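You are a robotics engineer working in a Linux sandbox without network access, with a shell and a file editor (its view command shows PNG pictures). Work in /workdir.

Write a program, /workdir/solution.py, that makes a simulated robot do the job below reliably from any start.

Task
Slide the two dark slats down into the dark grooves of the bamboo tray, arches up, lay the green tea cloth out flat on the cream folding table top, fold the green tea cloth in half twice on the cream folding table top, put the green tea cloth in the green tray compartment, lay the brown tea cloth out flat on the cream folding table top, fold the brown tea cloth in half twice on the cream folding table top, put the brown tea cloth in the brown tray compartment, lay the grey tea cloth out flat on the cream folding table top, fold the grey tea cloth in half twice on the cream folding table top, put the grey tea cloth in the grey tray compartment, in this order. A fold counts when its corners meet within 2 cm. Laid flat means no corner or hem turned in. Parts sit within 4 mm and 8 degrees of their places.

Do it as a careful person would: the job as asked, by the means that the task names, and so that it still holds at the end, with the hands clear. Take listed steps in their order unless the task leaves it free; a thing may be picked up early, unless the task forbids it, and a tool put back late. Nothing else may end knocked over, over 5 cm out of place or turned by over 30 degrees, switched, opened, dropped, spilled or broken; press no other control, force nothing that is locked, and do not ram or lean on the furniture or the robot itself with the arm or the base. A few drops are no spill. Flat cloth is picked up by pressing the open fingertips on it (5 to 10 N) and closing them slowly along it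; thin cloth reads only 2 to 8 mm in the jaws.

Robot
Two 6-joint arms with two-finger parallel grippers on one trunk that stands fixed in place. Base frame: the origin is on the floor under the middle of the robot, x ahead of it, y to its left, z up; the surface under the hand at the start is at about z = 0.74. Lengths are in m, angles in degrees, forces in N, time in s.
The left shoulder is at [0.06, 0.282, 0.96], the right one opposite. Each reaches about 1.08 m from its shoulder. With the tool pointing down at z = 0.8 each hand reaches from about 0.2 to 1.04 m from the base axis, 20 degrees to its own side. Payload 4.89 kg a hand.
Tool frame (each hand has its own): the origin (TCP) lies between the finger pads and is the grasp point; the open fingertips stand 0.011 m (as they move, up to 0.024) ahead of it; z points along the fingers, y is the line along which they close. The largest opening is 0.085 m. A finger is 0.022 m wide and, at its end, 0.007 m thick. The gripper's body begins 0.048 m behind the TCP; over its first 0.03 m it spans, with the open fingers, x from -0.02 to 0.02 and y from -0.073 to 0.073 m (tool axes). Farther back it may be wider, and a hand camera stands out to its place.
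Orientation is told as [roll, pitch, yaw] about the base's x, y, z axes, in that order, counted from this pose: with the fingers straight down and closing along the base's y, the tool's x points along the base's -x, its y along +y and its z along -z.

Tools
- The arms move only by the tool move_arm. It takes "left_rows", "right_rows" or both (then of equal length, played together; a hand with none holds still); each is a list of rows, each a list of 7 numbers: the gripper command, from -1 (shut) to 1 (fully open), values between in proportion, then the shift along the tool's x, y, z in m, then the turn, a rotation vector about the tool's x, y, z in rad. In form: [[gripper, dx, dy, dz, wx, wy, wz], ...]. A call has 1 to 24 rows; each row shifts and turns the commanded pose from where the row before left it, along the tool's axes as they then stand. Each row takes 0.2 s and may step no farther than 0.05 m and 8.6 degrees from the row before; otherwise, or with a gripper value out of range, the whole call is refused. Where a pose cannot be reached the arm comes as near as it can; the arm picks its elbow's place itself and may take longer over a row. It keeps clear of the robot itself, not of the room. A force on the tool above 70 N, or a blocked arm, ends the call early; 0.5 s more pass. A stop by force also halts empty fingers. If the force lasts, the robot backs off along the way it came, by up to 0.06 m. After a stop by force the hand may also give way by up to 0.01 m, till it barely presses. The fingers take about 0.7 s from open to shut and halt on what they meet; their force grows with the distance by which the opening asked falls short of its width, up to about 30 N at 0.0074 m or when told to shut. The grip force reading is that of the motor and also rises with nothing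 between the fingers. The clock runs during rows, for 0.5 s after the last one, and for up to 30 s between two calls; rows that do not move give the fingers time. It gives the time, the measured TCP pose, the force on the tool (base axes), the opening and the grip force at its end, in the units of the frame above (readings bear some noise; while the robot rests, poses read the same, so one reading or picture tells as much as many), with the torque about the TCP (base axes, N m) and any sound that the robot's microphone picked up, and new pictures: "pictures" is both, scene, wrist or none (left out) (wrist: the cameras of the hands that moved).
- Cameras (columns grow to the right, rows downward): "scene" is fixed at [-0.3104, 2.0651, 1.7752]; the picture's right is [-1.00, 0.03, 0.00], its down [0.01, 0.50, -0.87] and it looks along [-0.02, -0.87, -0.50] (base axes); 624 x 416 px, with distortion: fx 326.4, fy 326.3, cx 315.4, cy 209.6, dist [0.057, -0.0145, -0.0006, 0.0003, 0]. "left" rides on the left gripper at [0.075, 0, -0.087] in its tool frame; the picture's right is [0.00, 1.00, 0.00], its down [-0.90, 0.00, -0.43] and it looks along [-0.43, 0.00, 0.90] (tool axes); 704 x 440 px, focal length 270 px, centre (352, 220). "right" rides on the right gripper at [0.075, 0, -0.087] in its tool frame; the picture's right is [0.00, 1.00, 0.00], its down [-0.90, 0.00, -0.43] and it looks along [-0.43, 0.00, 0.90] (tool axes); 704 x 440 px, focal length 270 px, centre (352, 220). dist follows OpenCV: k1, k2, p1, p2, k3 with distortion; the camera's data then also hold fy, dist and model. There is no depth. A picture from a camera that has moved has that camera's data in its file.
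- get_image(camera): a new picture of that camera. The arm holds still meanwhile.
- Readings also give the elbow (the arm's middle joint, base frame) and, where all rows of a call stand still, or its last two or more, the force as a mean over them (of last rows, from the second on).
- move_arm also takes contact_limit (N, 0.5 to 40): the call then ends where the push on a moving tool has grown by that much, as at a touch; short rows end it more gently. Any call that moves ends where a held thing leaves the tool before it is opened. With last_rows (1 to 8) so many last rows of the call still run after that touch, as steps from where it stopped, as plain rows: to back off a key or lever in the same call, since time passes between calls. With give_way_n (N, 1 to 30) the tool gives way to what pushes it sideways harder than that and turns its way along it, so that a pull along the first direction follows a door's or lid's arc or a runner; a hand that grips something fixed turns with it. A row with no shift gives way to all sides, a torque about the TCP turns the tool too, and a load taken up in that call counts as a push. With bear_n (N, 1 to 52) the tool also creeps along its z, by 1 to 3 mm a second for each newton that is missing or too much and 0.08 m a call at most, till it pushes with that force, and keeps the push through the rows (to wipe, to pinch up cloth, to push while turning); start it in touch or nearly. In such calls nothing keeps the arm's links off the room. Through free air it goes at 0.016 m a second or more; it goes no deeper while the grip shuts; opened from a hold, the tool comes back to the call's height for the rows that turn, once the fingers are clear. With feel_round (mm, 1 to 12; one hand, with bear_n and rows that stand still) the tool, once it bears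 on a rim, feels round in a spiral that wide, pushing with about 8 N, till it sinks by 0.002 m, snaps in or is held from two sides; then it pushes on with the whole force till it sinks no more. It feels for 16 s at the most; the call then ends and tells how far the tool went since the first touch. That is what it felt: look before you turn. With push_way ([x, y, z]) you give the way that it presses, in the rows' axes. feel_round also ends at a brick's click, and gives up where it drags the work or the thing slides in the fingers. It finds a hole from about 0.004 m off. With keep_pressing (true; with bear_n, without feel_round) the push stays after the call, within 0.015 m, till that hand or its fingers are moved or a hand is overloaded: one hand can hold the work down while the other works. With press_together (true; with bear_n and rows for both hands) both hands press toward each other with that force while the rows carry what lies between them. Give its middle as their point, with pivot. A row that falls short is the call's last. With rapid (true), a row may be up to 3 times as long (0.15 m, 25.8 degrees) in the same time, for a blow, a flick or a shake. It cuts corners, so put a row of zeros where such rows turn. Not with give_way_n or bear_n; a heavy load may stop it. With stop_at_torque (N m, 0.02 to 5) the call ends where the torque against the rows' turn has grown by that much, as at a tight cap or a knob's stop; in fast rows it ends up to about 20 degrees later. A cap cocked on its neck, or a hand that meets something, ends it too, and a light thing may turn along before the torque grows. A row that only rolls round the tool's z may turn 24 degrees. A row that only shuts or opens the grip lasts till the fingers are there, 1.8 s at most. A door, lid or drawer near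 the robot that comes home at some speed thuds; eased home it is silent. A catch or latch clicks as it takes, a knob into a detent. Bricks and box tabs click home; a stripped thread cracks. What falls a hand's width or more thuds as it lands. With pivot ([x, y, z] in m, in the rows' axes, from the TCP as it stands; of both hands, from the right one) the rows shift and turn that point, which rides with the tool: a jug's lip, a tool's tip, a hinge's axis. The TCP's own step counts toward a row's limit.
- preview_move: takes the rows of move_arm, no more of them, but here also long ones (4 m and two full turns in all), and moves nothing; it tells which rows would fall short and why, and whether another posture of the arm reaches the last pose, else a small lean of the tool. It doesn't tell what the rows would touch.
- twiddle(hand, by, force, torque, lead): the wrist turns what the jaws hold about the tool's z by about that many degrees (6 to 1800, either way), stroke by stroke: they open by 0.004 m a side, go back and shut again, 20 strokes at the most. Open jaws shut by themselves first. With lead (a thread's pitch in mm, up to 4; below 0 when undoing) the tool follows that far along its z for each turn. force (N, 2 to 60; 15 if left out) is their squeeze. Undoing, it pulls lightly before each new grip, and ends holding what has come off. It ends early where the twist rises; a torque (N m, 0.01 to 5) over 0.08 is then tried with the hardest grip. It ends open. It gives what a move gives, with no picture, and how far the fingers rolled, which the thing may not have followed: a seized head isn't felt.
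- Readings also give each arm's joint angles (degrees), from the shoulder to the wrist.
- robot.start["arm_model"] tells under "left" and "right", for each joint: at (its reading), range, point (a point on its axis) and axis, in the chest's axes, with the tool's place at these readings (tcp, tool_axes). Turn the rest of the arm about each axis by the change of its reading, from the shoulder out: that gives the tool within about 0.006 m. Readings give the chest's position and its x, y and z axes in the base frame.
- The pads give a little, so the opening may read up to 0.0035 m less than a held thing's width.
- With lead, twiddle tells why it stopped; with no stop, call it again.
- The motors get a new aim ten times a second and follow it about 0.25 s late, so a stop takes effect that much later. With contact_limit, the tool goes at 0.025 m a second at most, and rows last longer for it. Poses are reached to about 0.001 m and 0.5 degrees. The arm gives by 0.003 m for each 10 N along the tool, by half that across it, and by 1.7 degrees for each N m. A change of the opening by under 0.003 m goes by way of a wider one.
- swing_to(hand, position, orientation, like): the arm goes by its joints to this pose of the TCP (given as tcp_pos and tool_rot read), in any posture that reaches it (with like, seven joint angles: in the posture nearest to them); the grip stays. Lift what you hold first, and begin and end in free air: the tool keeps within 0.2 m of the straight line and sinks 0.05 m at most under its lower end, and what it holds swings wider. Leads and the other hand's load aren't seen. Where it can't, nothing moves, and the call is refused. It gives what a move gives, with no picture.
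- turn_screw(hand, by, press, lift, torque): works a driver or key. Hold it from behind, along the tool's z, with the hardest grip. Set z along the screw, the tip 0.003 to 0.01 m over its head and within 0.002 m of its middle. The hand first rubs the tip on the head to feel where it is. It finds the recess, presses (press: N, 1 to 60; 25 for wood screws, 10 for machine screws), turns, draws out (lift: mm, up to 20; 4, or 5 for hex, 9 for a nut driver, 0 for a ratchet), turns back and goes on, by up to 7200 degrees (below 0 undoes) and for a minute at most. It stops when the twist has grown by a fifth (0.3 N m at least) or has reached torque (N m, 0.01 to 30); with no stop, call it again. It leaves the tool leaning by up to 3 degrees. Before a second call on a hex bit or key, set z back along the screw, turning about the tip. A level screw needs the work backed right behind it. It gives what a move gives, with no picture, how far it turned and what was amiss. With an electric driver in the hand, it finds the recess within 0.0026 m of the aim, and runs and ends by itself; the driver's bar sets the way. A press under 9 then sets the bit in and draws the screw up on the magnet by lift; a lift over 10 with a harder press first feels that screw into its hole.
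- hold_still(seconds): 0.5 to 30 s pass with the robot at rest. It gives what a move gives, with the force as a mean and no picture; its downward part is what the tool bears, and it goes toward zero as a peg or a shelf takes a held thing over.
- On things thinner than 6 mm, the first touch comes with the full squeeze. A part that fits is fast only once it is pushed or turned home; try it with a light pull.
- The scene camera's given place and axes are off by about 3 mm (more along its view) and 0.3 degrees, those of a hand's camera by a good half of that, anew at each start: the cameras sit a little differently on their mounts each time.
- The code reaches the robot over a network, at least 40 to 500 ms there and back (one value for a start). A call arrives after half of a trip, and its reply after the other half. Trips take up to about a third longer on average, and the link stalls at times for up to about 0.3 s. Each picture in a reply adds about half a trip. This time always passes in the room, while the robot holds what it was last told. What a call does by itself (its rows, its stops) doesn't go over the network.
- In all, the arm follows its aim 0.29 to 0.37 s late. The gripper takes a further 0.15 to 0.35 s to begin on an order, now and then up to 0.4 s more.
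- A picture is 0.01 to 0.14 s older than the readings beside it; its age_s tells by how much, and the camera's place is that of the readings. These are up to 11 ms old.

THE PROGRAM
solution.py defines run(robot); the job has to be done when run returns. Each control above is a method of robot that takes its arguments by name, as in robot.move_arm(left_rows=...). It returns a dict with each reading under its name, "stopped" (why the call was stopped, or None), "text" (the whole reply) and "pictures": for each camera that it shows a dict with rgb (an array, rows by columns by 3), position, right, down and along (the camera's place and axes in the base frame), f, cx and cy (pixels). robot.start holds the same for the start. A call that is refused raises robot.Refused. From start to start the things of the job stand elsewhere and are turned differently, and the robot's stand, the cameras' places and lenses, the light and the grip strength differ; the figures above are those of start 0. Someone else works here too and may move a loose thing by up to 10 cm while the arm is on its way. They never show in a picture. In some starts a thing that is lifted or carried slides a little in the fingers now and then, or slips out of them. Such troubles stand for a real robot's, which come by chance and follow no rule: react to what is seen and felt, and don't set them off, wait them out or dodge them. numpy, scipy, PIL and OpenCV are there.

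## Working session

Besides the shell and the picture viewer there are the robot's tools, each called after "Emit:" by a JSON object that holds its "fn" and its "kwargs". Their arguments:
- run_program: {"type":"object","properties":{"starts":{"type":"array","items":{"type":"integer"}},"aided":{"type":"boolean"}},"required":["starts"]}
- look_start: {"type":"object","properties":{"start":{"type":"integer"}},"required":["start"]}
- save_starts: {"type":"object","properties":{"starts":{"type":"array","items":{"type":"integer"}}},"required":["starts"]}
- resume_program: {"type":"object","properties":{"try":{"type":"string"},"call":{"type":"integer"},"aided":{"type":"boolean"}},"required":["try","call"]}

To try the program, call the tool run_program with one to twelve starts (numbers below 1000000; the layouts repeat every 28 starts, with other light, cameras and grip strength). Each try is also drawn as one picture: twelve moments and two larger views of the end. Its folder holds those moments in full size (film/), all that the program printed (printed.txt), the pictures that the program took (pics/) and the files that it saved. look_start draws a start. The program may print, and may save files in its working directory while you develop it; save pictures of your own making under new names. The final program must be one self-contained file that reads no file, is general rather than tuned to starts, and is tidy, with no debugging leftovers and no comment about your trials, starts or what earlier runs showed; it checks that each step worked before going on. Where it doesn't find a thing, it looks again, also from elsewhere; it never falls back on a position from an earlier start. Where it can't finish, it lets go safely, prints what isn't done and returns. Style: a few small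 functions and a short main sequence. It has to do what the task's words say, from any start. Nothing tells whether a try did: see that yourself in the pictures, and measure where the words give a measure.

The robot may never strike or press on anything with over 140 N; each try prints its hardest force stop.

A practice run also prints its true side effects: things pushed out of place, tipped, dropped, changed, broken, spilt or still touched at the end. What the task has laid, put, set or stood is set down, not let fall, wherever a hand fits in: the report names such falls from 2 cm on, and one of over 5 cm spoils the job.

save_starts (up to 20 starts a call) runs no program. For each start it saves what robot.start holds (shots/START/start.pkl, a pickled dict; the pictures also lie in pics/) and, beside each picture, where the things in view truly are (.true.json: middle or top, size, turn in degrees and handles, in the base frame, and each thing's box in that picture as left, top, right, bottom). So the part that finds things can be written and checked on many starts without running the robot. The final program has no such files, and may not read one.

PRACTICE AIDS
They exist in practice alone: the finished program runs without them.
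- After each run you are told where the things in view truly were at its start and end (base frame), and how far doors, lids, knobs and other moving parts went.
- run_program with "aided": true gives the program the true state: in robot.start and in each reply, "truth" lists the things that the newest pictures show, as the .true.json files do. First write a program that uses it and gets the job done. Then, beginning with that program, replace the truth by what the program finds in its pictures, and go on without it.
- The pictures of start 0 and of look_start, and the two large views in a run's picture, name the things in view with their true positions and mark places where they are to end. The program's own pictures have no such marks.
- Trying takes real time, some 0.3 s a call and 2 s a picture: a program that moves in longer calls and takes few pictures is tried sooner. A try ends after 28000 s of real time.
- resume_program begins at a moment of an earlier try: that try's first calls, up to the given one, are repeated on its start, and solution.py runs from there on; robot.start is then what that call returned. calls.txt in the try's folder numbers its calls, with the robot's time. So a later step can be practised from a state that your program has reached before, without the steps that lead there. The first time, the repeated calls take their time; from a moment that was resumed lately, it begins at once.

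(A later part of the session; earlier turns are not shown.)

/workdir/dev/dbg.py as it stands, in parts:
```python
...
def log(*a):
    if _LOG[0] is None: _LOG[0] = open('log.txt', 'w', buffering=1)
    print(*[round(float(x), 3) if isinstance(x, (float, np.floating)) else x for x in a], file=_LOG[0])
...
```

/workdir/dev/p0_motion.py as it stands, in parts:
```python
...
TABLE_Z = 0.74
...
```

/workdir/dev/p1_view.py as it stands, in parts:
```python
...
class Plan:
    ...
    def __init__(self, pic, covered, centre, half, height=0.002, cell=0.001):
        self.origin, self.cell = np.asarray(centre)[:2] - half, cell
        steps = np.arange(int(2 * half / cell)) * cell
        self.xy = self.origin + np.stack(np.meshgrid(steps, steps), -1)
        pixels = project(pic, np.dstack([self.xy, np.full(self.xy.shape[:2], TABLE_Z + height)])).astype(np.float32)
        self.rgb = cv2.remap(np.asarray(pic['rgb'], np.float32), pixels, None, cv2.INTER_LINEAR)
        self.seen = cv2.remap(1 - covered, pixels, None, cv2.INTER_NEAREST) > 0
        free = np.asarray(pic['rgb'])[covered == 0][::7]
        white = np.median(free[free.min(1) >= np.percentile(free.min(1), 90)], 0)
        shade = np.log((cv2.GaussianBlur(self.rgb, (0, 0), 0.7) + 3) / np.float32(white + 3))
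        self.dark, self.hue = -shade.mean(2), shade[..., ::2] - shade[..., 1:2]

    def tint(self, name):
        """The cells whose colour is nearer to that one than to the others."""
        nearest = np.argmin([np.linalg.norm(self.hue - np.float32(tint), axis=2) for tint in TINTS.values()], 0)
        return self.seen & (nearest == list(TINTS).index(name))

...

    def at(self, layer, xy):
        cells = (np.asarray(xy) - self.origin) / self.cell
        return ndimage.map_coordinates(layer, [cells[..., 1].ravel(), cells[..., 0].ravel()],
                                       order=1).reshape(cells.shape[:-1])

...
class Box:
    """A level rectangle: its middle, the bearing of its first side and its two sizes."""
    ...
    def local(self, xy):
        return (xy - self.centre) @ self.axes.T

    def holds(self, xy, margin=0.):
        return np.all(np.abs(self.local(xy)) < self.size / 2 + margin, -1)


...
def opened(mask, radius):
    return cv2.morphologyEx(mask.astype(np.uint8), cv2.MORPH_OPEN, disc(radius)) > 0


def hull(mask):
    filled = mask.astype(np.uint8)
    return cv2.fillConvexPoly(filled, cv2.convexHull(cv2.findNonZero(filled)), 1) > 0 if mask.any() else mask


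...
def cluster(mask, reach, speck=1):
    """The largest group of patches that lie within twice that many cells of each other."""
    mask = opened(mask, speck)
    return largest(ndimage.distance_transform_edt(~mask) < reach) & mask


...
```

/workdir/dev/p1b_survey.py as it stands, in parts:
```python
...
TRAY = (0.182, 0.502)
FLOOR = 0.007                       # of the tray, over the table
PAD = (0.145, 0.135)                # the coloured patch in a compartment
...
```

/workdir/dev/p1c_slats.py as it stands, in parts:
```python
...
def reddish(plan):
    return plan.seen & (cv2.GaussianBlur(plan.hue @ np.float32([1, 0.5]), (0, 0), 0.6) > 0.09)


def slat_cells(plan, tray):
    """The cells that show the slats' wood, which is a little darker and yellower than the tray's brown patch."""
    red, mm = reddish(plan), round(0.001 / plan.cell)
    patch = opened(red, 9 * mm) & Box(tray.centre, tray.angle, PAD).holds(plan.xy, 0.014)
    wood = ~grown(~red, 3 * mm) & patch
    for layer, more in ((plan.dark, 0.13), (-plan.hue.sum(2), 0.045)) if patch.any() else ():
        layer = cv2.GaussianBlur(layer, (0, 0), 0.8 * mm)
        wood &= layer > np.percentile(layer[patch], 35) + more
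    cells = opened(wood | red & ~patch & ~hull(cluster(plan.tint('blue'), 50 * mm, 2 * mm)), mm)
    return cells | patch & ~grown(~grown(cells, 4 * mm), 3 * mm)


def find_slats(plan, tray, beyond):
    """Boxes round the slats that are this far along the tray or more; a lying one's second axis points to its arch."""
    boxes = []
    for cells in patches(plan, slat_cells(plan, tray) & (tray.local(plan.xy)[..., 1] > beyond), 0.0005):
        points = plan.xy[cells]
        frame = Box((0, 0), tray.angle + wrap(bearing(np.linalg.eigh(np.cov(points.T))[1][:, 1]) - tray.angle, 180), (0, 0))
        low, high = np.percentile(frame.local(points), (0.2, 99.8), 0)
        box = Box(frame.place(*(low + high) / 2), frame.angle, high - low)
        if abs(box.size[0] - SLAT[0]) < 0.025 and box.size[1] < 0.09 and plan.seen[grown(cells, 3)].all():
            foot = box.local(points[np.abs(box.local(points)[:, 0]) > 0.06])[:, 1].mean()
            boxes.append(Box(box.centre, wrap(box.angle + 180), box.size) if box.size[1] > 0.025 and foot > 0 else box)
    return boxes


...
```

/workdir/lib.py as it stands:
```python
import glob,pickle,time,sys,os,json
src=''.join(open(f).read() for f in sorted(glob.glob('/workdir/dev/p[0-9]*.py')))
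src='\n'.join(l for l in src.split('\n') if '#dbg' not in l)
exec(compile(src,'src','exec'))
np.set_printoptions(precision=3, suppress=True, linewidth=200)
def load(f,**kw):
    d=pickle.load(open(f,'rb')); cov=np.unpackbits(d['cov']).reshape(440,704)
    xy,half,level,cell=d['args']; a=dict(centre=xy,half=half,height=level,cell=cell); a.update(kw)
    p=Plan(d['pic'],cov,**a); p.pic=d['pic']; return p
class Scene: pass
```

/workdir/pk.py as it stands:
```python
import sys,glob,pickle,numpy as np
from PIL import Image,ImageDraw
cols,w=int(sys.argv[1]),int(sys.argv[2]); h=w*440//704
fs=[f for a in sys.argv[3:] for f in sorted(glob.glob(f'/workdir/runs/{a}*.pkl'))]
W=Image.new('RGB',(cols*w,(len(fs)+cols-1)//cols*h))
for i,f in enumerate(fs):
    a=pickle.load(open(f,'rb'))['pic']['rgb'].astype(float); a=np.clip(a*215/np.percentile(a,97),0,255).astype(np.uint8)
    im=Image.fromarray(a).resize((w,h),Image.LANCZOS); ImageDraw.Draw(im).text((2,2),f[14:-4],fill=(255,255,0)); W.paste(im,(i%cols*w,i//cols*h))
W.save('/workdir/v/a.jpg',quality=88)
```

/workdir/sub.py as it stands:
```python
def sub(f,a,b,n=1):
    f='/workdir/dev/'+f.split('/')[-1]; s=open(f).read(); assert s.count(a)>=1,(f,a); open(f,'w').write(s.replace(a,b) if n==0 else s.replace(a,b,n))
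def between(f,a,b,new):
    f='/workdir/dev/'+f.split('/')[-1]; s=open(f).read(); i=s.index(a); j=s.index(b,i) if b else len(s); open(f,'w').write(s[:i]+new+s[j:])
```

Emit:
{"fn": "run_program", "kwargs": {"starts": [201,202,203,204,205,206,207,208,209,210,211,212], "aided": true}}

```text
start 201: the program ran to its end; ended at 124 s after 67 calls; force stops 0; side effects: none; picture: runs/018_start201/film.png
truly, at the start (base frame, m): bamboo tray middle [0.683, -0.207, 0.756], turned -135.0 degrees; dark slat middle [0.442, 0.061, 0.761], turned -137.0 degrees; dark slat middle [0.482, 0.01, 0.765], turned -135.0 degrees; green tea cloth middle [0.715, 0.19, 0.758]; cream folding table top top [1.028, 0.188, 0.74], turned -135.0 degrees; green tray compartment top [0.566, -0.091, 0.747], turned -135.0 degrees; brown tea cloth middle [0.825, 0.055, 0.758]; brown tray compartment top [0.683, -0.207, 0.747], turned -135.0 degrees; grey tea cloth middle [0.936, -0.073, 0.761]; grey tray compartment top [0.8, -0.323, 0.747], turned -135.0 degrees; narrow basket middle [0.824, 0.061, 0.757], turned -140.0 degrees
truly, at the end (base frame, m): bamboo tray middle [0.684, -0.206, 0.756], turned -134.0 degrees; dark slat middle [0.743, -0.263, 0.768], turned -134.0 degrees; dark slat middle [0.684, -0.21, 0.762], turned -132.0 degrees; green tea cloth middle [0.715, 0.19, 0.758]; cream folding table top top [1.028, 0.188, 0.74], turned -135.0 degrees; green tray compartment top [0.566, -0.09, 0.747], turned -134.0 degrees; brown tea cloth middle [0.825, 0.055, 0.758]; brown tray compartment top [0.684, -0.206, 0.747], turned -134.0 degrees; grey tea cloth middle [0.936, -0.073, 0.761]; grey tray compartment top [0.801, -0.321, 0.747], turned -134.0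 degrees; narrow basket middle [0.824, 0.061, 0.757], turned -140.0 degrees
no slat is to be seen

start 202: the program ran to its end; ended at 156 s after 104 calls; force stops 1, the hardest at 70 N; side effects: none; picture: runs/018_start202/film.png
truly, at the start (base frame, m): bamboo tray middle [0.647, -0.238, 0.756], turned -136.0 degrees; dark slat middle [0.39, 0.009, 0.761], turned -136.0 degrees; dark slat middle [0.447, -0.025, 0.765], turned -135.0 degrees; green tea cloth middle [0.593, 0.088, 0.758]; cream folding table top top [0.992, 0.152, 0.74], turned -135.0 degrees; green tray compartment top [0.532, -0.12, 0.747], turned -136.0 degrees; brown tea cloth middle [0.723, -0.027, 0.758]; brown tray compartment top [0.647, -0.238, 0.747], turned -136.0 degrees; grey tea cloth middle [0.853, -0.136, 0.761]; grey tray compartment top [0.762, -0.356, 0.747], turned -136.0 degrees; narrow basket middle [0.721, -0.022, 0.757], turned -131.0 degrees
truly, at the end (base frame, m): bamboo tray middle [0.648, -0.239, 0.756], turned -136.0 degrees; dark slat middle [0.59, -0.18, 0.768], turned -136.0 degrees; dark slat middle [0.706, -0.298, 0.768], turned 44.0 degrees; green tea cloth middle [0.593, 0.088, 0.758]; cream folding table top top [0.992, 0.152, 0.74], turned -135.0 degrees; green tray compartment top [0.533, -0.12, 0.747], turned -136.0 degrees; brown tea cloth middle [0.723, -0.027, 0.758]; brown tray compartment top [0.648, -0.239, 0.747], turned -136.0 degrees; grey tea cloth middle [0.853, -0.136, 0.761]; grey tray compartment top [0.763, -0.357, 0.747], turned -136.0 degrees; narrow basket middle [0.721, -0.022, 0.757], turned -131.0 degrees
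done 156.0

start 203: the program ran to its end; ended at 96 s after 58 calls; force stops 0; side effects: none; picture: runs/018_start203/film.png
truly, at the start (base frame, m): bamboo tray middle [0.634, -0.222, 0.756], turned -134.0 degrees; dark slat middle [0.419, 0.003, 0.765], turned -135.0 degrees; dark slat middle [0.455, -0.018, 0.765], turned -135.0 degrees; green tea cloth middle [0.781, 0.092, 0.758]; cream folding table top top [0.992, 0.152, 0.74], turned -135.0 degrees; green tray compartment top [0.516, -0.106, 0.747], turned -134.0 degrees; brown tea cloth middle [0.864, -0.061, 0.758]; brown tray compartment top [0.634, -0.222, 0.747], turned -134.0 degrees; grey tea cloth middle [0.95, -0.207, 0.761]; grey tray compartment top [0.752, -0.338, 0.747], turned -134.0 degrees; narrow basket middle [0.864, -0.055, 0.757], turned -151.0 degrees
truly, at the end (base frame, m): bamboo tray middle [0.633, -0.223, 0.756], turned -135.0 degrees; dark slat middle [0.693, -0.28, 0.773], turned -134.0 degrees; dark slat middle [0.625, -0.227, 0.749], turned -55.0 degrees; green tea cloth middle [0.781, 0.092, 0.758]; cream folding table top top [0.992, 0.152, 0.74], turned -135.0 degrees; green tray compartment top [0.515, -0.107, 0.747], turned -135.0 degrees; brown tea cloth middle [0.864, -0.061, 0.758]; brown tray compartment top [0.633, -0.223, 0.747], turned -135.0 degrees; grey tea cloth middle [0.95, -0.207, 0.761]; grey tray compartment top [0.75, -0.338, 0.747], turned -135.0 degrees
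no slat is to be seen

start 204: the program ran to its end; ended at 118 s after 78 calls; force stops 0; side effects: none; picture: runs/018_start204/film.png
truly, at the start (base frame, m): bamboo tray middle [0.649, -0.233, 0.756], turned -135.0 degrees; dark slat middle [0.419, 0.003, 0.765], turned -135.0 degrees; dark slat middle [0.447, -0.025, 0.765], turned -135.0 degrees; green tea cloth middle [0.709, 0.145, 0.758]; cream folding table top top [0.992, 0.152, 0.74], turned -135.0 degrees; green tray compartment top [0.532, -0.117, 0.747], turned -135.0 degrees; brown tea cloth middle [0.803, -0.002, 0.758]; brown tray compartment top [0.649, -0.233, 0.747], turned -135.0 degrees; grey tea cloth middle [0.898, -0.142, 0.761]; grey tray compartment top [0.766, -0.349, 0.747], turned -135.0 degrees; narrow basket middle [0.802, 0.004, 0.757], turned -147.0 degrees
truly, at the end (base frame, m): bamboo tray middle [0.649, -0.233, 0.756], turned -135.0 degrees; dark slat middle [0.708, -0.291, 0.768], turned -135.0 degrees; dark slat middle [0.681, -0.264, 0.749], turned -130.0 degrees; green tea cloth middle [0.709, 0.145, 0.758]; cream folding table top top [0.992, 0.152, 0.74], turned -135.0 degrees; green tray compartment top [0.532, -0.117, 0.747], turned -135.0 degrees; brown tea cloth middle [0.803, -0.002, 0.758]; brown tray compartment top [0.649, -0.233, 0.747], turned -135.0 degrees; grey tea cloth middle [0.898, -0.142, 0.761]
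no slat is to be seen

start 205: the program ran to its end; ended at 123 s after 71 calls; force stops 0; side effects: none; picture: runs/018_start205/film.png
truly, at the start (base frame, m): bamboo tray middle [0.658, -0.169, 0.756], turned -135.0 degrees; dark slat middle [0.397, 0.09, 0.761], turned -134.0 degrees; dark slat middle [0.461, 0.024, 0.761], turned -137.0 degrees; green tea cloth middle [0.705, 0.09, 0.758]; cream folding table top top [0.992, 0.223, 0.74], turned -135.0 degrees; green tray compartment top [0.542, -0.053, 0.747], turned -135.0 degrees; brown tea cloth middle [0.819, -0.043, 0.758]; brown tray compartment top [0.658, -0.169, 0.747], turned -135.0 degrees; grey tea cloth middle [0.932, -0.168, 0.761]; grey tray compartment top [0.775, -0.286, 0.747], turned -135.0 degrees; narrow basket middle [0.817, -0.037, 0.757], turned -139.0 degrees
truly, at the end (base frame, m): bamboo tray middle [0.657, -0.17, 0.756], turned -135.0 degrees; dark slat middle [0.6, -0.11, 0.768], turned -136.0 degrees; dark slat middle [0.716, -0.228, 0.768], turned -136.0 degrees; green tea cloth middle [0.705, 0.09, 0.758]; cream folding table top top [0.992, 0.223, 0.74], turned -135.0 degrees; green tray compartment top [0.542, -0.052, 0.747], turned -135.0 degrees; brown tea cloth middle [0.819, -0.043, 0.758]; brown tray compartment top [0.657, -0.17, 0.747], turned -135.0 degrees; grey tea cloth middle [0.932, -0.168, 0.761]; grey tray compartment top [0.773, -0.287, 0.747], turned -135.0 degrees; narrow basket middle [0.817, -0.037, 0.757], turned -139.0 degrees
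done 122.0

start 206: the program ran to its end; ended at 123 s after 76 calls; force stops 0; side effects: none; picture: runs/018_start206/film.png
truly, at the start (base frame, m): bamboo tray middle [0.633, -0.227, 0.756], turned -136.0 degrees; dark slat middle [0.419, 0.003, 0.765], turned -135.0 degrees; dark slat middle [0.447, -0.025, 0.765], turned -135.0 degrees; green tea cloth middle [0.675, 0.103, 0.758]; cream folding table top top [0.992, 0.152, 0.74], turned -135.0 degrees; green tray compartment top [0.518, -0.109, 0.747], turned -136.0 degrees; brown tea cloth middle [0.821, 0.008, 0.758]; brown tray compartment top [0.633, -0.227, 0.747], turned -136.0 degrees; grey tea cloth middle [0.965, -0.08, 0.761]; grey tray compartment top [0.748, -0.345, 0.747], turned -136.0 degrees
truly, at the end (base frame, m): bamboo tray middle [0.632, -0.23, 0.756], turned -136.0 degrees; dark slat middle [0.575, -0.17, 0.768], turned -136.0 degrees; dark slat middle [0.69, -0.289, 0.768], turned -136.0 degrees; green tea cloth middle [0.675, 0.103, 0.758]; cream folding table top top [0.992, 0.152, 0.74], turned -135.0 degrees; green tray compartment top [0.518, -0.111, 0.747], turned -136.0 degrees; brown tea cloth middle [0.821, 0.008, 0.758]; brown tray compartment top [0.632, -0.23, 0.747], turned -136.0 degrees; grey tea cloth middle [0.965, -0.08, 0.761]; grey tray compartment top [0.747, -0.349, 0.747], turned -136.0 degrees; narrow basket middle [0.818, 0.013, 0.757], turned -123.0 degrees
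done 123.2

start 207: the program ran to its end; ended at 107 s after 53 calls; force stops 0; side effects: none; picture: runs/018_start207/film.png
truly, at the start (base frame, m): bamboo tray middle [0.591, -0.171, 0.756], turned -135.0 degrees; dark slat middle [0.348, 0.074, 0.765], turned -135.0 degrees; dark slat middle [0.376, 0.045, 0.765], turned -135.0 degrees; green tea cloth middle [0.623, 0.243, 0.758]; cream folding table top top [0.922, 0.223, 0.74], turned -135.0 degrees; green tray compartment top [0.475, -0.055, 0.747], turned -135.0 degrees; brown tea cloth middle [0.72, 0.098, 0.758]; brown tray compartment top [0.591, -0.171, 0.747], turned -135.0 degrees; grey tea cloth middle [0.818, -0.04, 0.761]; grey tray compartment top [0.708, -0.288, 0.747], turned -135.0 degrees; narrow basket middle [0.719, 0.104, 0.757], turned -146.0 degrees
truly, at the end (base frame, m): bamboo tray middle [0.591, -0.17, 0.756], turned -135.0 degrees; dark slat middle [0.533, -0.111, 0.768], turned -135.0 degrees; dark slat middle [0.648, -0.229, 0.768], turned -135.0 degrees; green tea cloth middle [0.623, 0.243, 0.758]; cream folding table top top [0.922, 0.223, 0.74], turned -135.0 degrees; green tray compartment top [0.474, -0.053, 0.747], turned -135.0 degrees; brown tea cloth middle [0.72, 0.098, 0.758]; brown tray compartment top [0.591, -0.17, 0.747], turned -135.0 degrees; grey tea cloth middle [0.818, -0.04, 0.761]; grey tray compartment top [0.707, -0.287, 0.747], turned -135.0 degrees; narrow basket middle [0.719, 0.104, 0.757], turned -146.0 degrees
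done 105.7

start 208: the program ran to its end; ended at 102 s after 57 calls; force stops 0; side effects: none; picture: runs/018_start208/film.png
truly, at the start (base frame, m): bamboo tray middle [0.615, -0.194, 0.756], turned -135.0 degrees; dark slat middle [0.383, 0.038, 0.765], turned -135.0 degrees; dark slat middle [0.412, 0.01, 0.765], turned -135.0 degrees; green tea cloth middle [0.692, 0.138, 0.758]; cream folding table top top [0.957, 0.188, 0.74], turned -135.0 degrees; green tray compartment top [0.499, -0.077, 0.747], turned -135.0 degrees; brown tea cloth middle [0.815, 0.015, 0.758]; brown tray compartment top [0.615, -0.194, 0.747], turned -135.0 degrees; grey tea cloth middle [0.939, -0.101, 0.761]; grey tray compartment top [0.732, -0.31, 0.747], turned -135.0 degrees; narrow basket middle [0.813, 0.021, 0.757], turned -134.0 degrees
truly, at the end (base frame, m): bamboo tray middle [0.613, -0.195, 0.756], turned -135.0 degrees; dark slat middle [0.554, -0.136, 0.768], turned -135.0 degrees; dark slat middle [0.671, -0.253, 0.768], turned -135.0 degrees; green tea cloth middle [0.692, 0.138, 0.758]; cream folding table top top [0.957, 0.188, 0.74], turned -135.0 degrees; green tray compartment top [0.496, -0.078, 0.747], turned -135.0 degrees; brown tea cloth middle [0.815, 0.015, 0.758]; brown tray compartment top [0.613, -0.195, 0.747], turned -135.0 degrees; grey tea cloth middle [0.939, -0.101, 0.761]; grey tray compartment top [0.729, -0.312, 0.747], turned -135.0 degrees; narrow basket middle [0.813, 0.021, 0.757], turned -134.0 degrees
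done 101.9

start 209: the program ran to its end; ended at 117 s after 63 calls; force stops 0; side effects: none; picture: runs/018_start209/film.png
truly, at the start (base frame, m): bamboo tray middle [0.644, -0.241, 0.756], turned -136.0 degrees; dark slat middle [0.419, 0.003, 0.765], turned -135.0 degrees; dark slat middle [0.447, -0.025, 0.765], turned -135.0 degrees; green tea cloth middle [0.78, 0.086, 0.758]; cream folding table top top [0.992, 0.152, 0.74], turned -135.0 degrees; green tray compartment top [0.528, -0.124, 0.747], turned -136.0 degrees; brown tea cloth middle [0.886, -0.053, 0.758]; brown tray compartment top [0.644, -0.241, 0.747], turned -136.0 degrees; grey tea cloth middle [0.993, -0.184, 0.761]; grey tray compartment top [0.759, -0.359, 0.747], turned -136.0 degrees; narrow basket middle [0.885, -0.047, 0.757], turned -142.0 degrees
truly, at the end (base frame, m): bamboo tray middle [0.645, -0.242, 0.756], turned -136.0 degrees; dark slat middle [0.588, -0.182, 0.768], turned -136.0 degrees; dark slat middle [0.703, -0.3, 0.768], turned -136.0 degrees; green tea cloth middle [0.78, 0.086, 0.758]; cream folding table top top [0.992, 0.152, 0.74], turned -135.0 degrees; green tray compartment top [0.53, -0.124, 0.747], turned -136.0 degrees; brown tea cloth middle [0.886, -0.053, 0.758]; brown tray compartment top [0.645, -0.242, 0.747], turned -136.0 degrees; grey tea cloth middle [0.993, -0.184, 0.761]; grey tray compartment top [0.76, -0.361, 0.747], turned -136.0 degrees; narrow basket middle [0.885, -0.047, 0.757], turned -142.0 degrees
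done 116.4

start 210: the program ran to its end; ended at 140 s after 72 calls; force stops 0; side effects: none; picture: runs/018_start210/film.png
truly, at the start (base frame, m): bamboo tray middle [0.615, -0.123, 0.756], turned -135.0 degrees; dark slat middle [0.383, 0.109, 0.765], turned -135.0 degrees; dark slat middle [0.412, 0.081, 0.765], turned -135.0 degrees; green tea cloth middle [0.601, 0.172, 0.758]; cream folding table top top [0.957, 0.258, 0.74], turned -135.0 degrees; green tray compartment top [0.499, -0.006, 0.747], turned -135.0 degrees; brown tea cloth middle [0.731, 0.056, 0.758]; brown tray compartment top [0.615, -0.123, 0.747], turned -135.0 degrees; grey tea cloth middle [0.861, -0.052, 0.761]; grey tray compartment top [0.732, -0.24, 0.747], turned -135.0 degrees; narrow basket middle [0.729, 0.062, 0.757], turned -131.0 degrees
truly, at the end (base frame, m): bamboo tray middle [0.615, -0.127, 0.756], turned -135.0 degrees; dark slat middle [0.557, -0.068, 0.768], turned -135.0 degrees; dark slat middle [0.673, -0.185, 0.768], turned -135.0 degrees; green tea cloth middle [0.601, 0.172, 0.758]; cream folding table top top [0.957, 0.258, 0.74], turned -135.0 degrees; green tray compartment top [0.499, -0.01, 0.747], turned -135.0 degrees; brown tea cloth middle [0.731, 0.056, 0.758]; brown tray compartment top [0.615, -0.127, 0.747], turned -135.0 degrees; grey tea cloth middle [0.861, -0.052, 0.761]; grey tray compartment top [0.731, -0.244, 0.747], turned -135.0 degrees; narrow basket middle [0.729, 0.062, 0.757], turned -131.0 degrees
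done 139.0

start 211: the program ran to its end; ended at 106 s after 63 calls; force stops 0; side effects: none; picture: runs/018_start211/film.png
truly, at the start (base frame, m): bamboo tray middle [0.651, -0.229, 0.756], turned -135.0 degrees; dark slat middle [0.419, 0.003, 0.765], turned -135.0 degrees; dark slat middle [0.447, -0.025, 0.765], turned -135.0 degrees; green tea cloth middle [0.615, 0.066, 0.758]; cream folding table top top [0.992, 0.152, 0.74], turned -135.0 degrees; green tray compartment top [0.534, -0.112, 0.747], turned -135.0 degrees; brown tea cloth middle [0.739, -0.056, 0.758]; brown tray compartment top [0.651, -0.229, 0.747], turned -135.0 degrees; grey tea cloth middle [0.864, -0.171, 0.761]; grey tray compartment top [0.767, -0.346, 0.747], turned -135.0 degrees; narrow basket middle [0.737, -0.05, 0.757], turned -134.0 degrees
truly, at the end (base frame, m): bamboo tray middle [0.654, -0.229, 0.756], turned -135.0 degrees; dark slat middle [0.595, -0.171, 0.768], turned -135.0 degrees; dark slat middle [0.713, -0.287, 0.768], turned -135.0 degrees; green tea cloth middle [0.615, 0.066, 0.758]; cream folding table top top [0.992, 0.152, 0.74], turned -135.0 degrees; green tray compartment top [0.537, -0.113, 0.747], turned -135.0 degrees; brown tea cloth middle [0.739, -0.056, 0.758]; brown tray compartment top [0.654, -0.229, 0.747], turned -135.0 degrees; grey tea cloth middle [0.864, -0.171, 0.761]; grey tray compartment top [0.77, -0.346, 0.747], turned -135.0 degrees; narrow basket middle [0.737, -0.05, 0.757], turned -134.0 degrees
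done 105.9

start 212: the program ran to its end; ended at 170 s after 102 calls; force stops 0; side effects: none; picture: runs/018_start212/film.png
truly, at the start (base frame, m): bamboo tray middle [0.651, -0.229, 0.756], turned -135.0 degrees; dark slat middle [0.395, 0.024, 0.761], turned -135.0 degrees; dark slat middle [0.447, -0.025, 0.765], turned -135.0 degrees; green tea cloth middle [0.629, 0.079, 0.758]; cream folding table top top [0.992, 0.152, 0.74], turned -135.0 degrees; green tray compartment top [0.534, -0.112, 0.747], turned -135.0 degrees; brown tea cloth middle [0.772, -0.021, 0.758]; brown tray compartment top [0.651, -0.229, 0.747], turned -135.0 degrees; grey tea cloth middle [0.914, -0.113, 0.761]; grey tray compartment top [0.767, -0.346, 0.747], turned -135.0 degrees; narrow basket middle [0.769, -0.015, 0.757], turned -124.0 degrees
truly, at the end (base frame, m): bamboo tray middle [0.636, -0.214, 0.756], turned -135.0 degrees; dark slat middle [0.395, 0.024, 0.761], turned -135.0 degrees; dark slat middle [0.456, -0.036, 0.775], turned -135.0 degrees; green tea cloth middle [0.629, 0.079, 0.758]; cream folding table top top [0.992, 0.152, 0.74], turned -135.0 degrees; green tray compartment top [0.519, -0.098, 0.747], turned -135.0 degrees; brown tea cloth middle [0.772, -0.021, 0.758]; brown tray compartment top [0.636, -0.214, 0.747], turned -135.0 degrees; grey tea cloth middle [0.914, -0.113, 0.761]; grey tray compartment top [0.752, -0.331, 0.747], turned -135.0 degrees; narrow basket middle [0.769, -0.015, 0.757], turned -124.0 degrees
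a slat does not go into its grooves
```

```bash
cd /workdir; for s in 207 208 209 210 211 212; do echo == $s; grep -E "touch|wiggled|pushed|SEATED|skew" runs/018_start$s/log.txt | cut -c1-75 | head -24; done
```

```text
== 207
skew 4935 1.326
pushed 0.03 [0.9 1.5 7.2] [0.021 0.134]
SEATED 55.1
touch 0.052 [-0.9  0.1 -0.8] [ 0.007 -0.007]
wiggled 0.037 [ 0.4  0.8 -0.3] [0.    0.028]
pushed 0.029 [-1.6  0.6  6.4] [0.035 0.049]
SEATED 105.7
== 208
skew 5006 -0.439
touch 0.054 [0.8 0.6 0.3] [ 0.014 -0.   ]
wiggled 0.043 [ 0.9  0.3 -0.8] [0.007 0.035]
pushed 0.031 [-1.6 -1.5  5.9] [ 0.042 -0.198]
SEATED 48.0
touch 0.06 [ 0.1 -0.9  0.5] [ 0.    -0.057]
wiggled 0.051 [ 1.3 -1.  -0.4] [-0.035 -0.007]
touch 0.06 [ 0.3  0.6 -0.1] [-0.007 -0.007]
wiggled 0.046 [ 0.7  0.7 -0.3] [ 0.007 -0.021]
touch 0.059 [-0.2  0.   0.3] [-0.007 -0.007]
wiggled 0.043 [ 0.4 -0.4 -0.7] [-0.021 -0.007]
pushed 0.036 [-1.2 -1.2  6.3] [-0.     0.212]
SEATED 101.9
== 209
skew 5219 -0.137
touch 0.057 [ 0.4 -0.7  0. ] [-0.008  0.064]
wiggled 0.056 [-0.2 -0.6  2.4] [0.012 0.226]
touch 0.055 [ 0.2 -0.3 -0.7] [0.049 0.008]
wiggled 0.052 [ 0.  -0.3  2.2] [-0.017  0.254]
touch 0.051 [-0.1  0.1 -0.7] [-0.022  0.049]
wiggled 0.04 [-0.2 -0.9  2.1] [-0.006 -0.12 ]
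pushed 0.033 [-0.6 -1.3  3.3] [-0.033 -0.22 ]
SEATED 70.2
pushed 0.029 [-1.3  0.   4.3] [0.055 0.1  ]
SEATED 116.4
== 210
skew 4874 1.535
touch 0.055 [-1.3  0.6  0.6] [0.042 0.085]
wiggled 0.054 [-0.2 -0.5  3.3] [-0.021  0.247]
touch 0.054 [0.4 0.3 0.7] [0.028 0.099]
wiggled 0.049 [-0.7 -0.4 -0.7] [-0.    -0.014]
touch 0.054 [0.5 0.7 1. ] [0.    0.028]
wiggled 0.053 [ 0.3 -0.7  2.1] [-0.028  0.269]
touch 0.052 [-1.2  0.2 -0.4] [0. 0.]
wiggled 0.04 [ 2.2 -0.6  0.3] [-0.057 -0.071]
pushed 0.031 [-1.5 -1.4  6.6] [ 0.007 -0.262]
SEATED 81.8
touch 0.055 [0.2 0.2 1.4] [ 0.014 -0.057]
wiggled 0.054 [ 0.5 -0.3  3. ] [-0.027 -0.283]
touch 0.055 [ 0.9 -0.1  0.3] [ 0.007 -0.021]
wiggled 0.053 [ 0.4 -1.2  3.6] [-0.013 -0.212]
touch 0.053 [ 0.5  0.5 -1.2] [-0.021  0.007]
wiggled 0.038 [ 0.7 -0.5 -0.7] [ 0.028 -0.028]
pushed 0.03 [-0.2  1.   7.1] [0.013 0.297]
SEATED 139.0
== 211
skew 5074 -0.553
touch 0.055 [-0.2  0.1  0.9] [0.014 0.028]
wiggled 0.054 [0.7 1.  2.2] [-0.    0.17]
touch 0.054 [-0.1  0.4  0.9] [ 0.    -0.014]
wiggled 0.052 [1.  1.3 2.3] [0.035 0.12 ]
pushed 0.029 [-1.6 -0.6  8.1] [ 0.078 -0.247]
SEATED 57.9
touch 0.055 [-0.2 -0.4  1.1] [ 0.014 -0.057]
wiggled 0.052 [-0.1 -0.8  0.5] [-0.007 -0.049]
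pushed 0.029 [-1.9 -0.5  6.8] [0.036 0.163]
SEATED 105.9
== 212
```

```bash
cd /workdir; for s in 201 203 204; do echo == $s; grep -E "^k|DROP|SEATED" runs/018_start$s/log.txt | cut -c1-130; done; echo == 202; grep -n STOP runs/018_start202/log.txt; echo == 212; grep -E "^k|DROP|SEATED|STOP" runs/018_start212/log.txt | cut -c1-150 | head -30
```

```text
== 201
k002_right tray 2 [ 683.86  -209.195] 45.403
k003_right slat (array([ 12.925, 296.629]), np.float64(45.2), array([165.723,   9.559]))
k004_right slat (array([ 13.09, 294.86]), np.float64(45.0), array([165.816,   7.142]))
DROPPED
k006_right tray 1 [ 682.763 -209.228] 45.567
k007_right slat (array([-4.126,  7.262]), np.float64(-128.2), array([172.836,  34.387]))
k008_right slat None
k009_right slat None
k010_right slat (array([ 21.563, 357.055]), np.float64(43.6), array([163.583,  45.529]))
k011_right slat (array([ 22.815, 358.069]), np.float64(43.1), array([163.759,   6.632]))
k012_right tray 1 [ 684.072 -207.765] 45.644
SEATED 95.9
k013_right tray 1 [ 685.039 -208.588] 45.603
k014_right slat None
k015_right slat None
k016_right slat None
k017_right slat None
k018_right slat (array([ 1.103, 12.506]), np.float64(-128.6), array([154.214,  41.461]))
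k019_right slat None
== 203
k002_right tray 2 [ 633.905 -221.324] 45.407
k003_right slat (array([ 18.544, 272.472]), np.float64(45.1), array([165.465,   8.605]))
k004_right slat (array([ 18.888, 271.054]), np.float64(45.0), array([166.877,   7.804]))
DROPPED
k006_right tray 1 [ 633.355 -221.512] 45.616
k007_right slat (array([ 10.039, 312.297]), np.float64(45.0), array([165.815,  10.955]))
k008_right slat (array([ 10.314, 311.042]), np.float64(44.8), array([166.302,   7.114]))
k009_right tray 1 [ 633.113 -221.227] 45.0
SEATED 76.0
k010_right tray 1 [ 631.816 -223.515] 45.0
k011_right slat None
k012_right slat None
k013_right slat None
k014_right slat None
k015_right slat None
== 204
k002_right tray 2 [ 649.242 -231.396] 44.972
k003_right slat (array([  2.81 , 291.558]), np.float64(44.9), array([165.466,   8.964]))
k004_right slat (array([  2.987, 289.907]), np.float64(44.9), array([167.232,   7.187]))
DROPPED
k006_right tray 1 [ 649.058 -231.691] 45.0
k007_right slat (array([  4.474, -40.422]), np.float64(39.0), array([171.136,  42.548]))
k008_right slat (array([ -9.288, -32.259]), np.float64(43.9), array([148.611,  19.155]))
k009_right slat None
k010_right slat None
k011_right slat (array([  3.892, -31.455]), np.float64(45.2), array([171.814,  15.017]))
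k012_right slat None
k013_right slat None
k014_right slat (array([  3.066, 328.482]), np.float64(45.1), array([165.941,  12.711]))
k015_right slat (array([  3.541, 329.882]), np.float64(44.8), array([167.341,   6.792]))
k016_right tray 1 [ 649.518 -231.671] 45.0
SEATED 94.7
k017_right tray 1 [ 648.836 -232.321] 45.0
k018_right slat (array([  0.963, -25.976]), np.float64(47.5), array([158.881,  32.229]))
k019_right slat None
k020_right slat None
k021_right slat (array([  1.673, -30.272]), np.float64(46.8), array([158.988,  23.152]))
k022_right slat None
k023_right slat None
k024_right slat None
== 202
33:  #33 t45 n14 3.2/4s R 0.547 -0.134 h0.003 y-115 l0 e[ 0 -1 13] w56.5 STOP row 13 (right hand): the force on the tool changed by as much as was asked; the commanded
49:  #49 t70 n7 2.2/4s L 0.481 -0.118 h0.122 y-9 l6 e[ 0  3 37] w5.5 ROOM -0.024 STOP row 7 (left hand): the force on the tool passed its limit at 70 N (the readings are from 
== 212
k002_right tray 2 [ 650.348 -227.775] 44.985
k003_right slat (array([ -0.718, 289.961]), np.float64(45.0), array([166.878,   9.206]))
k004_right slat (array([ -0.893, 287.832]), np.float64(44.9), array([167.936,   7.639]))
k005_right tray 2 [ 650.225 -227.716] 44.983
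k006_right slat (array([  0.361, 271.988]), np.float64(-134.9), array([166.189,  39.675]))
k007_right slat (array([  0.36 , 271.118]), np.float64(-135.0), array([164.052,  39.985]))
  #27 t42 n14 3.3/5s R 0.460 -0.036 h0.002 y-135 l1 e[ 1  0 12] w56.4 STOP row 13 (right hand): the force on the tool changed by as much as was asked;
k008_right tray 2 [ 635.33  -212.897] 44.901
k009_right tray 2 [ 635.098 -212.642] 45.031
k010_right slat (array([ -1.058, 253.573]), np.float64(44.9), array([171.832,   7.186]))
k011_right slat (array([ -0.732, 252.743]), np.float64(44.9), array([176.016,   7.415]))
k012_right tray 2 [ 635.063 -212.953] 44.976
k013_right slat (array([ -1.318, 253.903]), np.float64(44.8), array([172.352,   7.486]))
k014_right slat (array([ -1.14 , 253.049]), np.float64(44.9), array([175.718,   7.489]))
  #60 t98 n8 2.5/3s R 0.456 -0.035 h0.031 y45 l0 e[0 0 4] w18.0 STOP row 8 (right hand): the force on the tool changed by as much as was asked; the co
k015_right tray 2 [ 635.23  -212.766] 44.987
k016_right slat (array([ -1.06 , 253.924]), np.float64(44.9), array([171.832,   7.892]))
k017_right slat (array([ -1.752, 253.291]), np.float64(44.9), array([176.093,   7.068]))
k018_right tray 2 [ 635.187 -212.735] 44.987
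k019_right slat (array([ -1.618, 254.401]), np.float64(44.8), array([172.954,   8.481]))
k020_right slat (array([ -1.132, 253.369]), np.float64(44.9), array([176.335,   7.846]))
  #89 t145 n8 2.7/2s R 0.456 -0.035 h0.030 y45 l0 e[1 0 3] w18.3 STOP row 8 (right hand): the force on the tool changed by as much as was asked; the c
k021_right tray 2 [ 635.131 -213.01 ] 44.991
k022_right slat (array([ -1.268, 254.264]), np.float64(44.9), array([172.83 ,   8.589]))
k023_right slat (array([ -0.914, 253.203]), np.float64(44.9), array([176.073,   7.592]))
```

```bash
cd /workdir; sed -n 12,34p runs/018_start212/log.txt | cut -c1-170; echo; sed -n 30,58p runs/018_start202/log.txt | cut -c1-170;  echo; grep -E "touch|wiggled|pushed|SEATED|skew" runs/018_start203/log.txt;  python3 pk.py 3 480 '018_start212/k00[5-7]' '018_start201/k00[78]' '018_start201/k019' '018_start203/k006' '018_start203/k010' '018_start204/k008' 
```

```text
  #13 t19 n8 2.5/3s R 0.446 -0.025 h0.027 y45 l0 w18.3
  #14 t20 n1 1.5/2s R 0.447 -0.025 h0.027 y45 l0 w4.9 F[ 1.8 -1.5  0.4]
  #15 t22 n3 1.4/2s R 0.445 -0.025 h0.047 y45 l0 w5.4
  #16 t23 n2 1.1/2s R 0.447 -0.025 h0.082 y45 l0 w0.0
  #17 t24 n1 1.4/1s R 0.447 -0.025 h0.082 y45 l0 w18.3
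  #18 t25 n1 1.0/1s R 0.446 -0.023 h0.109 y45 l0 w18.3
  #19 t28 n8 2.3/3s R 0.746 -0.248 h0.139 y45 l10 w85.4
k005_right tray 2 [ 650.225 -227.716] 44.983
  #21 t30 n8 2.8/2s R 0.512 -0.013 h0.259 y45 l10 w85.4
k006_right slat (array([  0.361, 271.988]), np.float64(-134.9), array([166.189,  39.675]))
  #23 t33 n4 2.9/2s R 0.494 0.006 h0.137 y45 l10 w85.4
k007_right slat (array([  0.36 , 271.118]), np.float64(-135.0), array([164.052,  39.985]))
  #25 t37 n13 4.0/4s R 0.460 -0.038 h0.110 y-135 l0 w56.4
  #26 t39 n2 1.2/1s R 0.460 -0.038 h0.046 y-135 l0 w56.4
  #27 t42 n14 3.3/5s R 0.460 -0.036 h0.002 y-135 l1 e[ 1  0 12] w56.4 STOP row 13 (right hand): the force on the tool changed by as much as was asked; the commanded
  #28 t43 n1 0.9/1s R 0.459 -0.036 h0.004 y-135 l0 w56.4
  #29 t49 n1 5.8/8s R 0.460 -0.037 h0.007 y-135 l1 e[1 0 3] w10.2 F[-0.5 -2.9  8.1]
  #30 t50 n1 1.8/3s R 0.460 -0.037 h0.007 y-135 l1 e[1 0 3] w19.5
  #31 t52 n3 1.3/2s R 0.459 -0.039 h0.110 y-135 l0 e[-1 -3  0] w19.5
  #32 t55 n13 3.4/3s R 0.746 -0.249 h0.135 y45 l10 e[-1 -2 -3] w85.1
k008_right tray 2 [ 635.33  -212.897] 44.901
  #34 t57 n3 1.8/2s R 0.733 -0.232 h0.138 y45 l10 w85.1
k009_right tray 2 [ 635.098 -212.642] 45.031

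k008_right slat (array([  3.168, 145.414]), np.float64(-115.1), array([156.33 ,  37.789]))
  #31 t41 n13 3.8/3s R 0.547 -0.134 h0.109 y-115 l0 w56.5
  #32 t42 n2 1.1/1s R 0.547 -0.134 h0.044 y-115 l0 w56.5
  #33 t45 n14 3.2/4s R 0.547 -0.134 h0.003 y-115 l0 e[ 0 -1 13] w56.5 STOP row 13 (right hand): the force on the tool changed by as much as was asked; the commanded
  #34 t46 n1 0.9/2s R 0.547 -0.134 h0.005 y-115 l0 w56.5
  #35 t48 n1 1.8/2s R 0.547 -0.134 h0.005 y-115 l0 w42.4 F[0.2 0.6 2.6]
  #36 t53 n23 5.3/8s R 0.530 -0.121 h0.261 y-46 l90 w42.4
  #37 t54 n2 1.1/2s R 0.531 -0.122 h0.261 y-46 l90 w42.4
  #38 t55 n2 1.1/1s R 0.531 -0.121 h0.260 y-46 l90 w42.4
  #39 t56 n2 1.1/1s R 0.532 -0.122 h0.260 y-46 l90 w42.4
  #40 t57 n2 1.1/1s R 0.531 -0.121 h0.259 y-45 l90 w42.4
  #41 t60 n9 2.5/3s L 0.491 -0.089 h0.318 y-46 l0 w24.6
  #42 t61 n4 1.5/2s L 0.496 -0.087 h0.256 y-46 l0 w24.6
  #43 t62 n2 1.1/1s L 0.494 -0.089 h0.257 y-46 l1 w24.6
  #44 t64 n2 1.0/1s L 0.493 -0.088 h0.257 y-46 l0 w24.6
  #45 t65 n2 1.1/2s L 0.494 -0.088 h0.258 y-46 l0 w24.6
  #46 t66 n1 1.5/2s L 0.494 -0.088 h0.258 y-46 l0 w5.5
  #47 t67 n1 1.1/2s R 0.531 -0.121 h0.259 y-46 l90 w55.9
  #48 t68 n14 1.1/2s R 0.508 -0.144 h0.261 y-46 l90 e[  5 235   1] w55.9
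  #49 t70 n7 2.2/4s L 0.481 -0.118 h0.122 y-9 l6 e[ 0  3 37] w5.5 ROOM -0.024 STOP row 7 (left hand): the force on the tool passed its limit at 70 N (the readings are fro
  #50 t75 n24 4.9/8s L 0.482 -0.119 h0.045 y-3 l2 e[ 1  1 16] w5.5 ROOM -0.028
  #51 t76 n5 0.9/2s L 0.482 -0.119 h0.045 y-3 l2 e[ 1  1 35] w5.5 ROOM -0.028
  #52 t77 n8 0.9/1s L 0.482 -0.119 h0.043 y-3 l2 w5.5 ROOM -0.017
  #53 t78 n8 0.9/1s L 0.482 -0.119 h0.043 y-3 l2 w5.5 ROOM -0.017
  #54 t80 n1 1.7/1s L 0.482 -0.119 h0.043 y-3 l2 w18.0 ROOM -0.017
  #55 t81 n3 1.3/1s L 0.482 -0.120 h0.094 y-3 l2 w18.0 ROOM -0.018
  #56 t82 n1 0.8/2s L 0.482 -0.118 h0.107 y-3 l2 e[ 0  2 -3] w17.1 F[ 1.1  4.8 -6.4] ROOM -0.020
  #57 t85 n10 2.7/3s L 0.601 0.359 h0.302 y-60 l0 w18.1
  #58 t86 n1 1.3/1s R 0.515 -0.150 h0.256 y-44 l90 e[ 7 -6 -5] w66.1

skew 4877 0.776
touch 0.053 [ 0.7  0.3 -0.8] [ 0.007 -0.021]
wiggled 0.041 [-0.2 -0.5  0.5] [ 0.014 -0.014]
pushed 0.035 [-0.5  0.   7.1] [0.001 0.099]
SEATED 76.0
```

View /workdir/v/a.jpg

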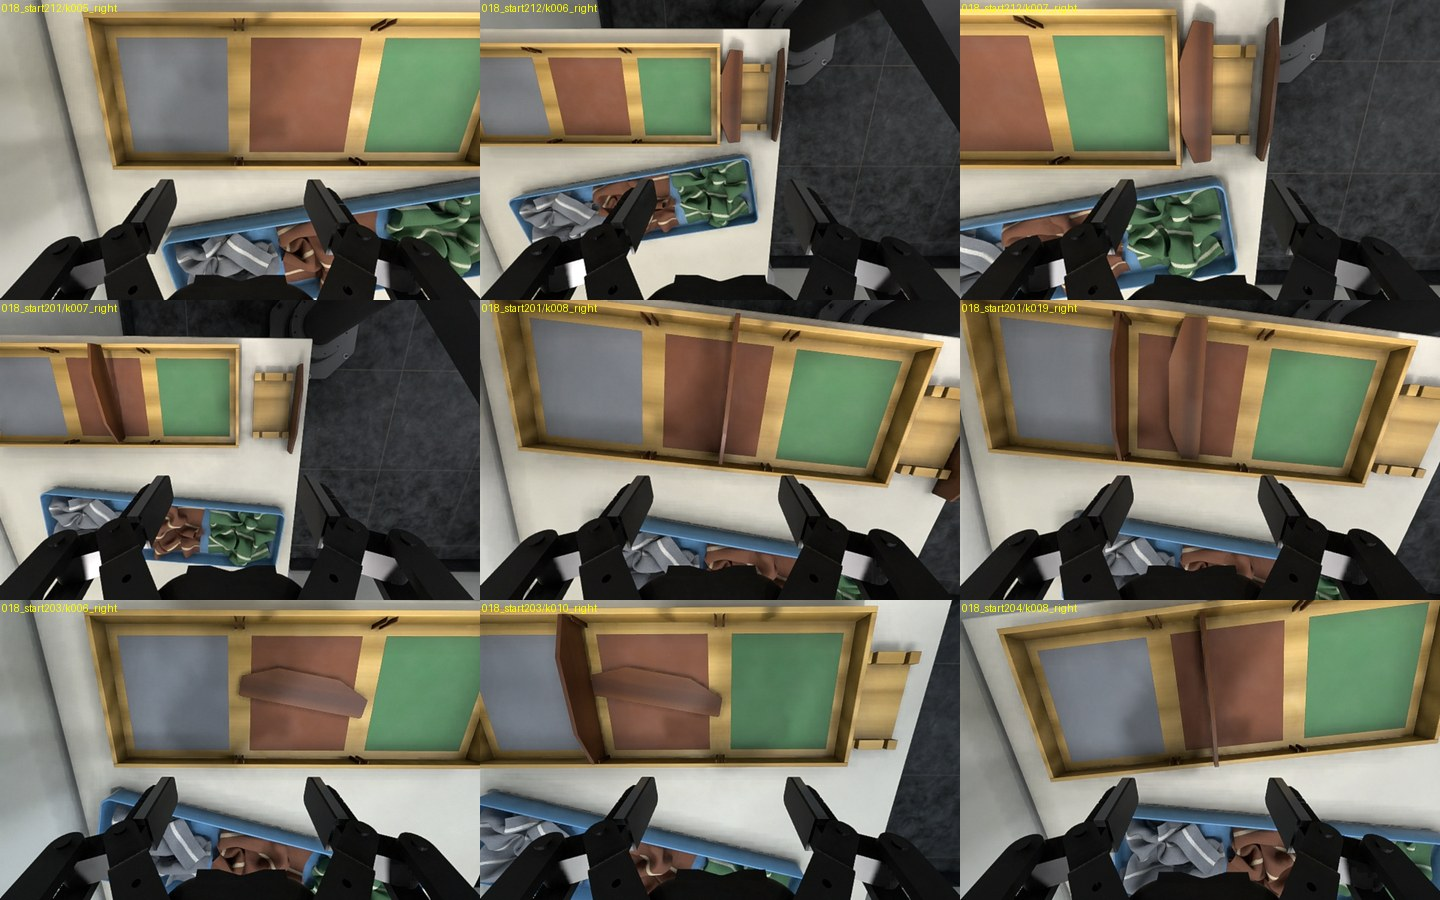

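```bash
cd /workdir; grep -h pushed runs/018_start20[1-6]/log.txt | cut -c1-30 | tr '\n' ';'; python3 - <<'E'
from sub import *
f='p1c_slats.py'
between(f,'def slat_cells(','def find_slats(','''def slat_cells(plan, tray):
    """The cells that show a slat: red outside the basket, and any sharp edge on the tray's brown patch."""
    mm, patch, floor = round(0.001 / plan.cell), Box(tray.centre, tray.angle, PAD), plan.lowered(FLOOR)
    edges = (ndimage.gaussian_gradient_magnitude(plan.dark, mm) * mm > 0.03) & patch.holds(floor, -0.005)
    red = opened(reddish(plan) & ~patch.holds(floor, 0.004) & ~hull(cluster(plan.tint('blue'), 50 * mm, 2 * mm)), mm)
    return red | patch.holds(floor, 0.004) & hull(cluster(edges | red & patch.holds(floor, 0.008), 12 * mm, 0)) * edges.any()


''')
sub('p1_view.py','''    def at(self, layer, xy):''','''    def lowered(self, height):
        """Where the camera's rays through the cells meet the level plane at that height."""
        return self.eye[:2] + (self.xy - self.eye[:2]) * (self.eye[2] - TABLE_Z - height) / (self.eye[2] - TABLE_Z - self.height)

    def at(self, layer, xy):''')
sub('p1_view.py','self.origin, self.cell = np.asarray(centre)[:2] - half, cell',"self.origin, self.cell, self.height, self.eye = np.asarray(centre)[:2] - half, cell, height, np.array(pic['position'])")
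E
cat > t1.py <<'E'
exec(open('/workdir/lib.py').read())
import re
ims=[]
for f in sys.argv[1:]:
    p=load(glob.glob(f'runs/{f}*pkl')[0])
    L=[l for l in open(f'runs/{f[:-4]}log.txt') if ' tray ' in l and l[:4]<=f[-4:]][-1]; v=[float(x) for x in re.findall(r'-?[\d.]+',L[L.index('['):])]
    t=Box(np.array(v[:2])/1000,v[2],TRAY)
    m=slat_cells(p,t); im=p.rgb*200/np.percentile(p.rgb,95); im[m]=im[m]*0.6+np.array((100,0,100))
    c=((t.centre-p.origin)/p.cell).astype(int); r=int(0.125/p.cell); im=np.pad(im,((r*3,r*3),(r*3,r*3),(0,0)))[c[1]+2*r:c[1]+4*r,c[0]+2*r:c[0]+4*r]; ims.append(cv2.resize(im,(360,360)))
    print(f,[(t.local(b.centre),round(b.angle),b.size) for b in find_slats(p,t,-1) if abs(t.local(b.centre)[1])<0.15])
cv2.imwrite('v/a.jpg',np.clip(np.vstack([np.hstack(ims[k:k+4]) for k in range(0,len(ims),4)])[...,::-1],0,255).astype(np.uint8))
E
python3 t1.py 018_start201/k007 018_start201/k008 018_start201/k018 018_start201/k019 018_start203/k007 018_start203/k013 018_start204/k007 018_start204/k008 018_start204/k019 018_start204/k011 018_start207/k003 018_start209/k003
```

```text
pushed 0.034 [-0.7 -0.8  5.7] ;pushed 0.027 [-1.5  0.8  6.4] ;pushed 0.034 [-1.2 -1.7  5.3] ;pushed 0.035 [-0.5  0.   7.1] ;pushed 0.03 [-1.8 -0.4  8.4] [;pushed 0.027 [-0.4 -0.2  5.6] ;pushed 0.033 [-1.5 -0.3  8.2] ;pushed 0.027 [-1.9 -0.4  6.5] ;pushed 0.031 [-1.4 -1.3  7.4] ;018_start201/k007 [(array([-0.004,  0.01 ]), 50, array([0.172, 0.051]))]
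018_start201/k008 [(array([-0.006,  0.009]), -137, array([0.176, 0.029]))]
018_start201/k018 []
018_start201/k019 [(array([ 0.001, -0.082]), 46, array([0.169, 0.023])), (array([-0.008, -0.011]), -138, array([0.161, 0.081]))]
018_start203/k007 [(array([-0.01 ,  0.011]), 126, array([0.161, 0.05 ]))]
018_start203/k013 []
018_start204/k007 [(array([ 0.005, -0.037]), 39, array([0.171, 0.055]))]
018_start204/k008 [(array([ 0.005, -0.039]), -137, array([0.174, 0.035]))]
018_start204/k019 [(array([ 0.001, -0.083]), 45, array([0.171, 0.018])), (array([ 0.001, -0.039]), -132, array([0.157, 0.044]))]
018_start204/k011 [(array([ 0.004, -0.034]), 44, array([0.17, 0.02]))]
018_start207/k003 []
018_start209/k003 []
```

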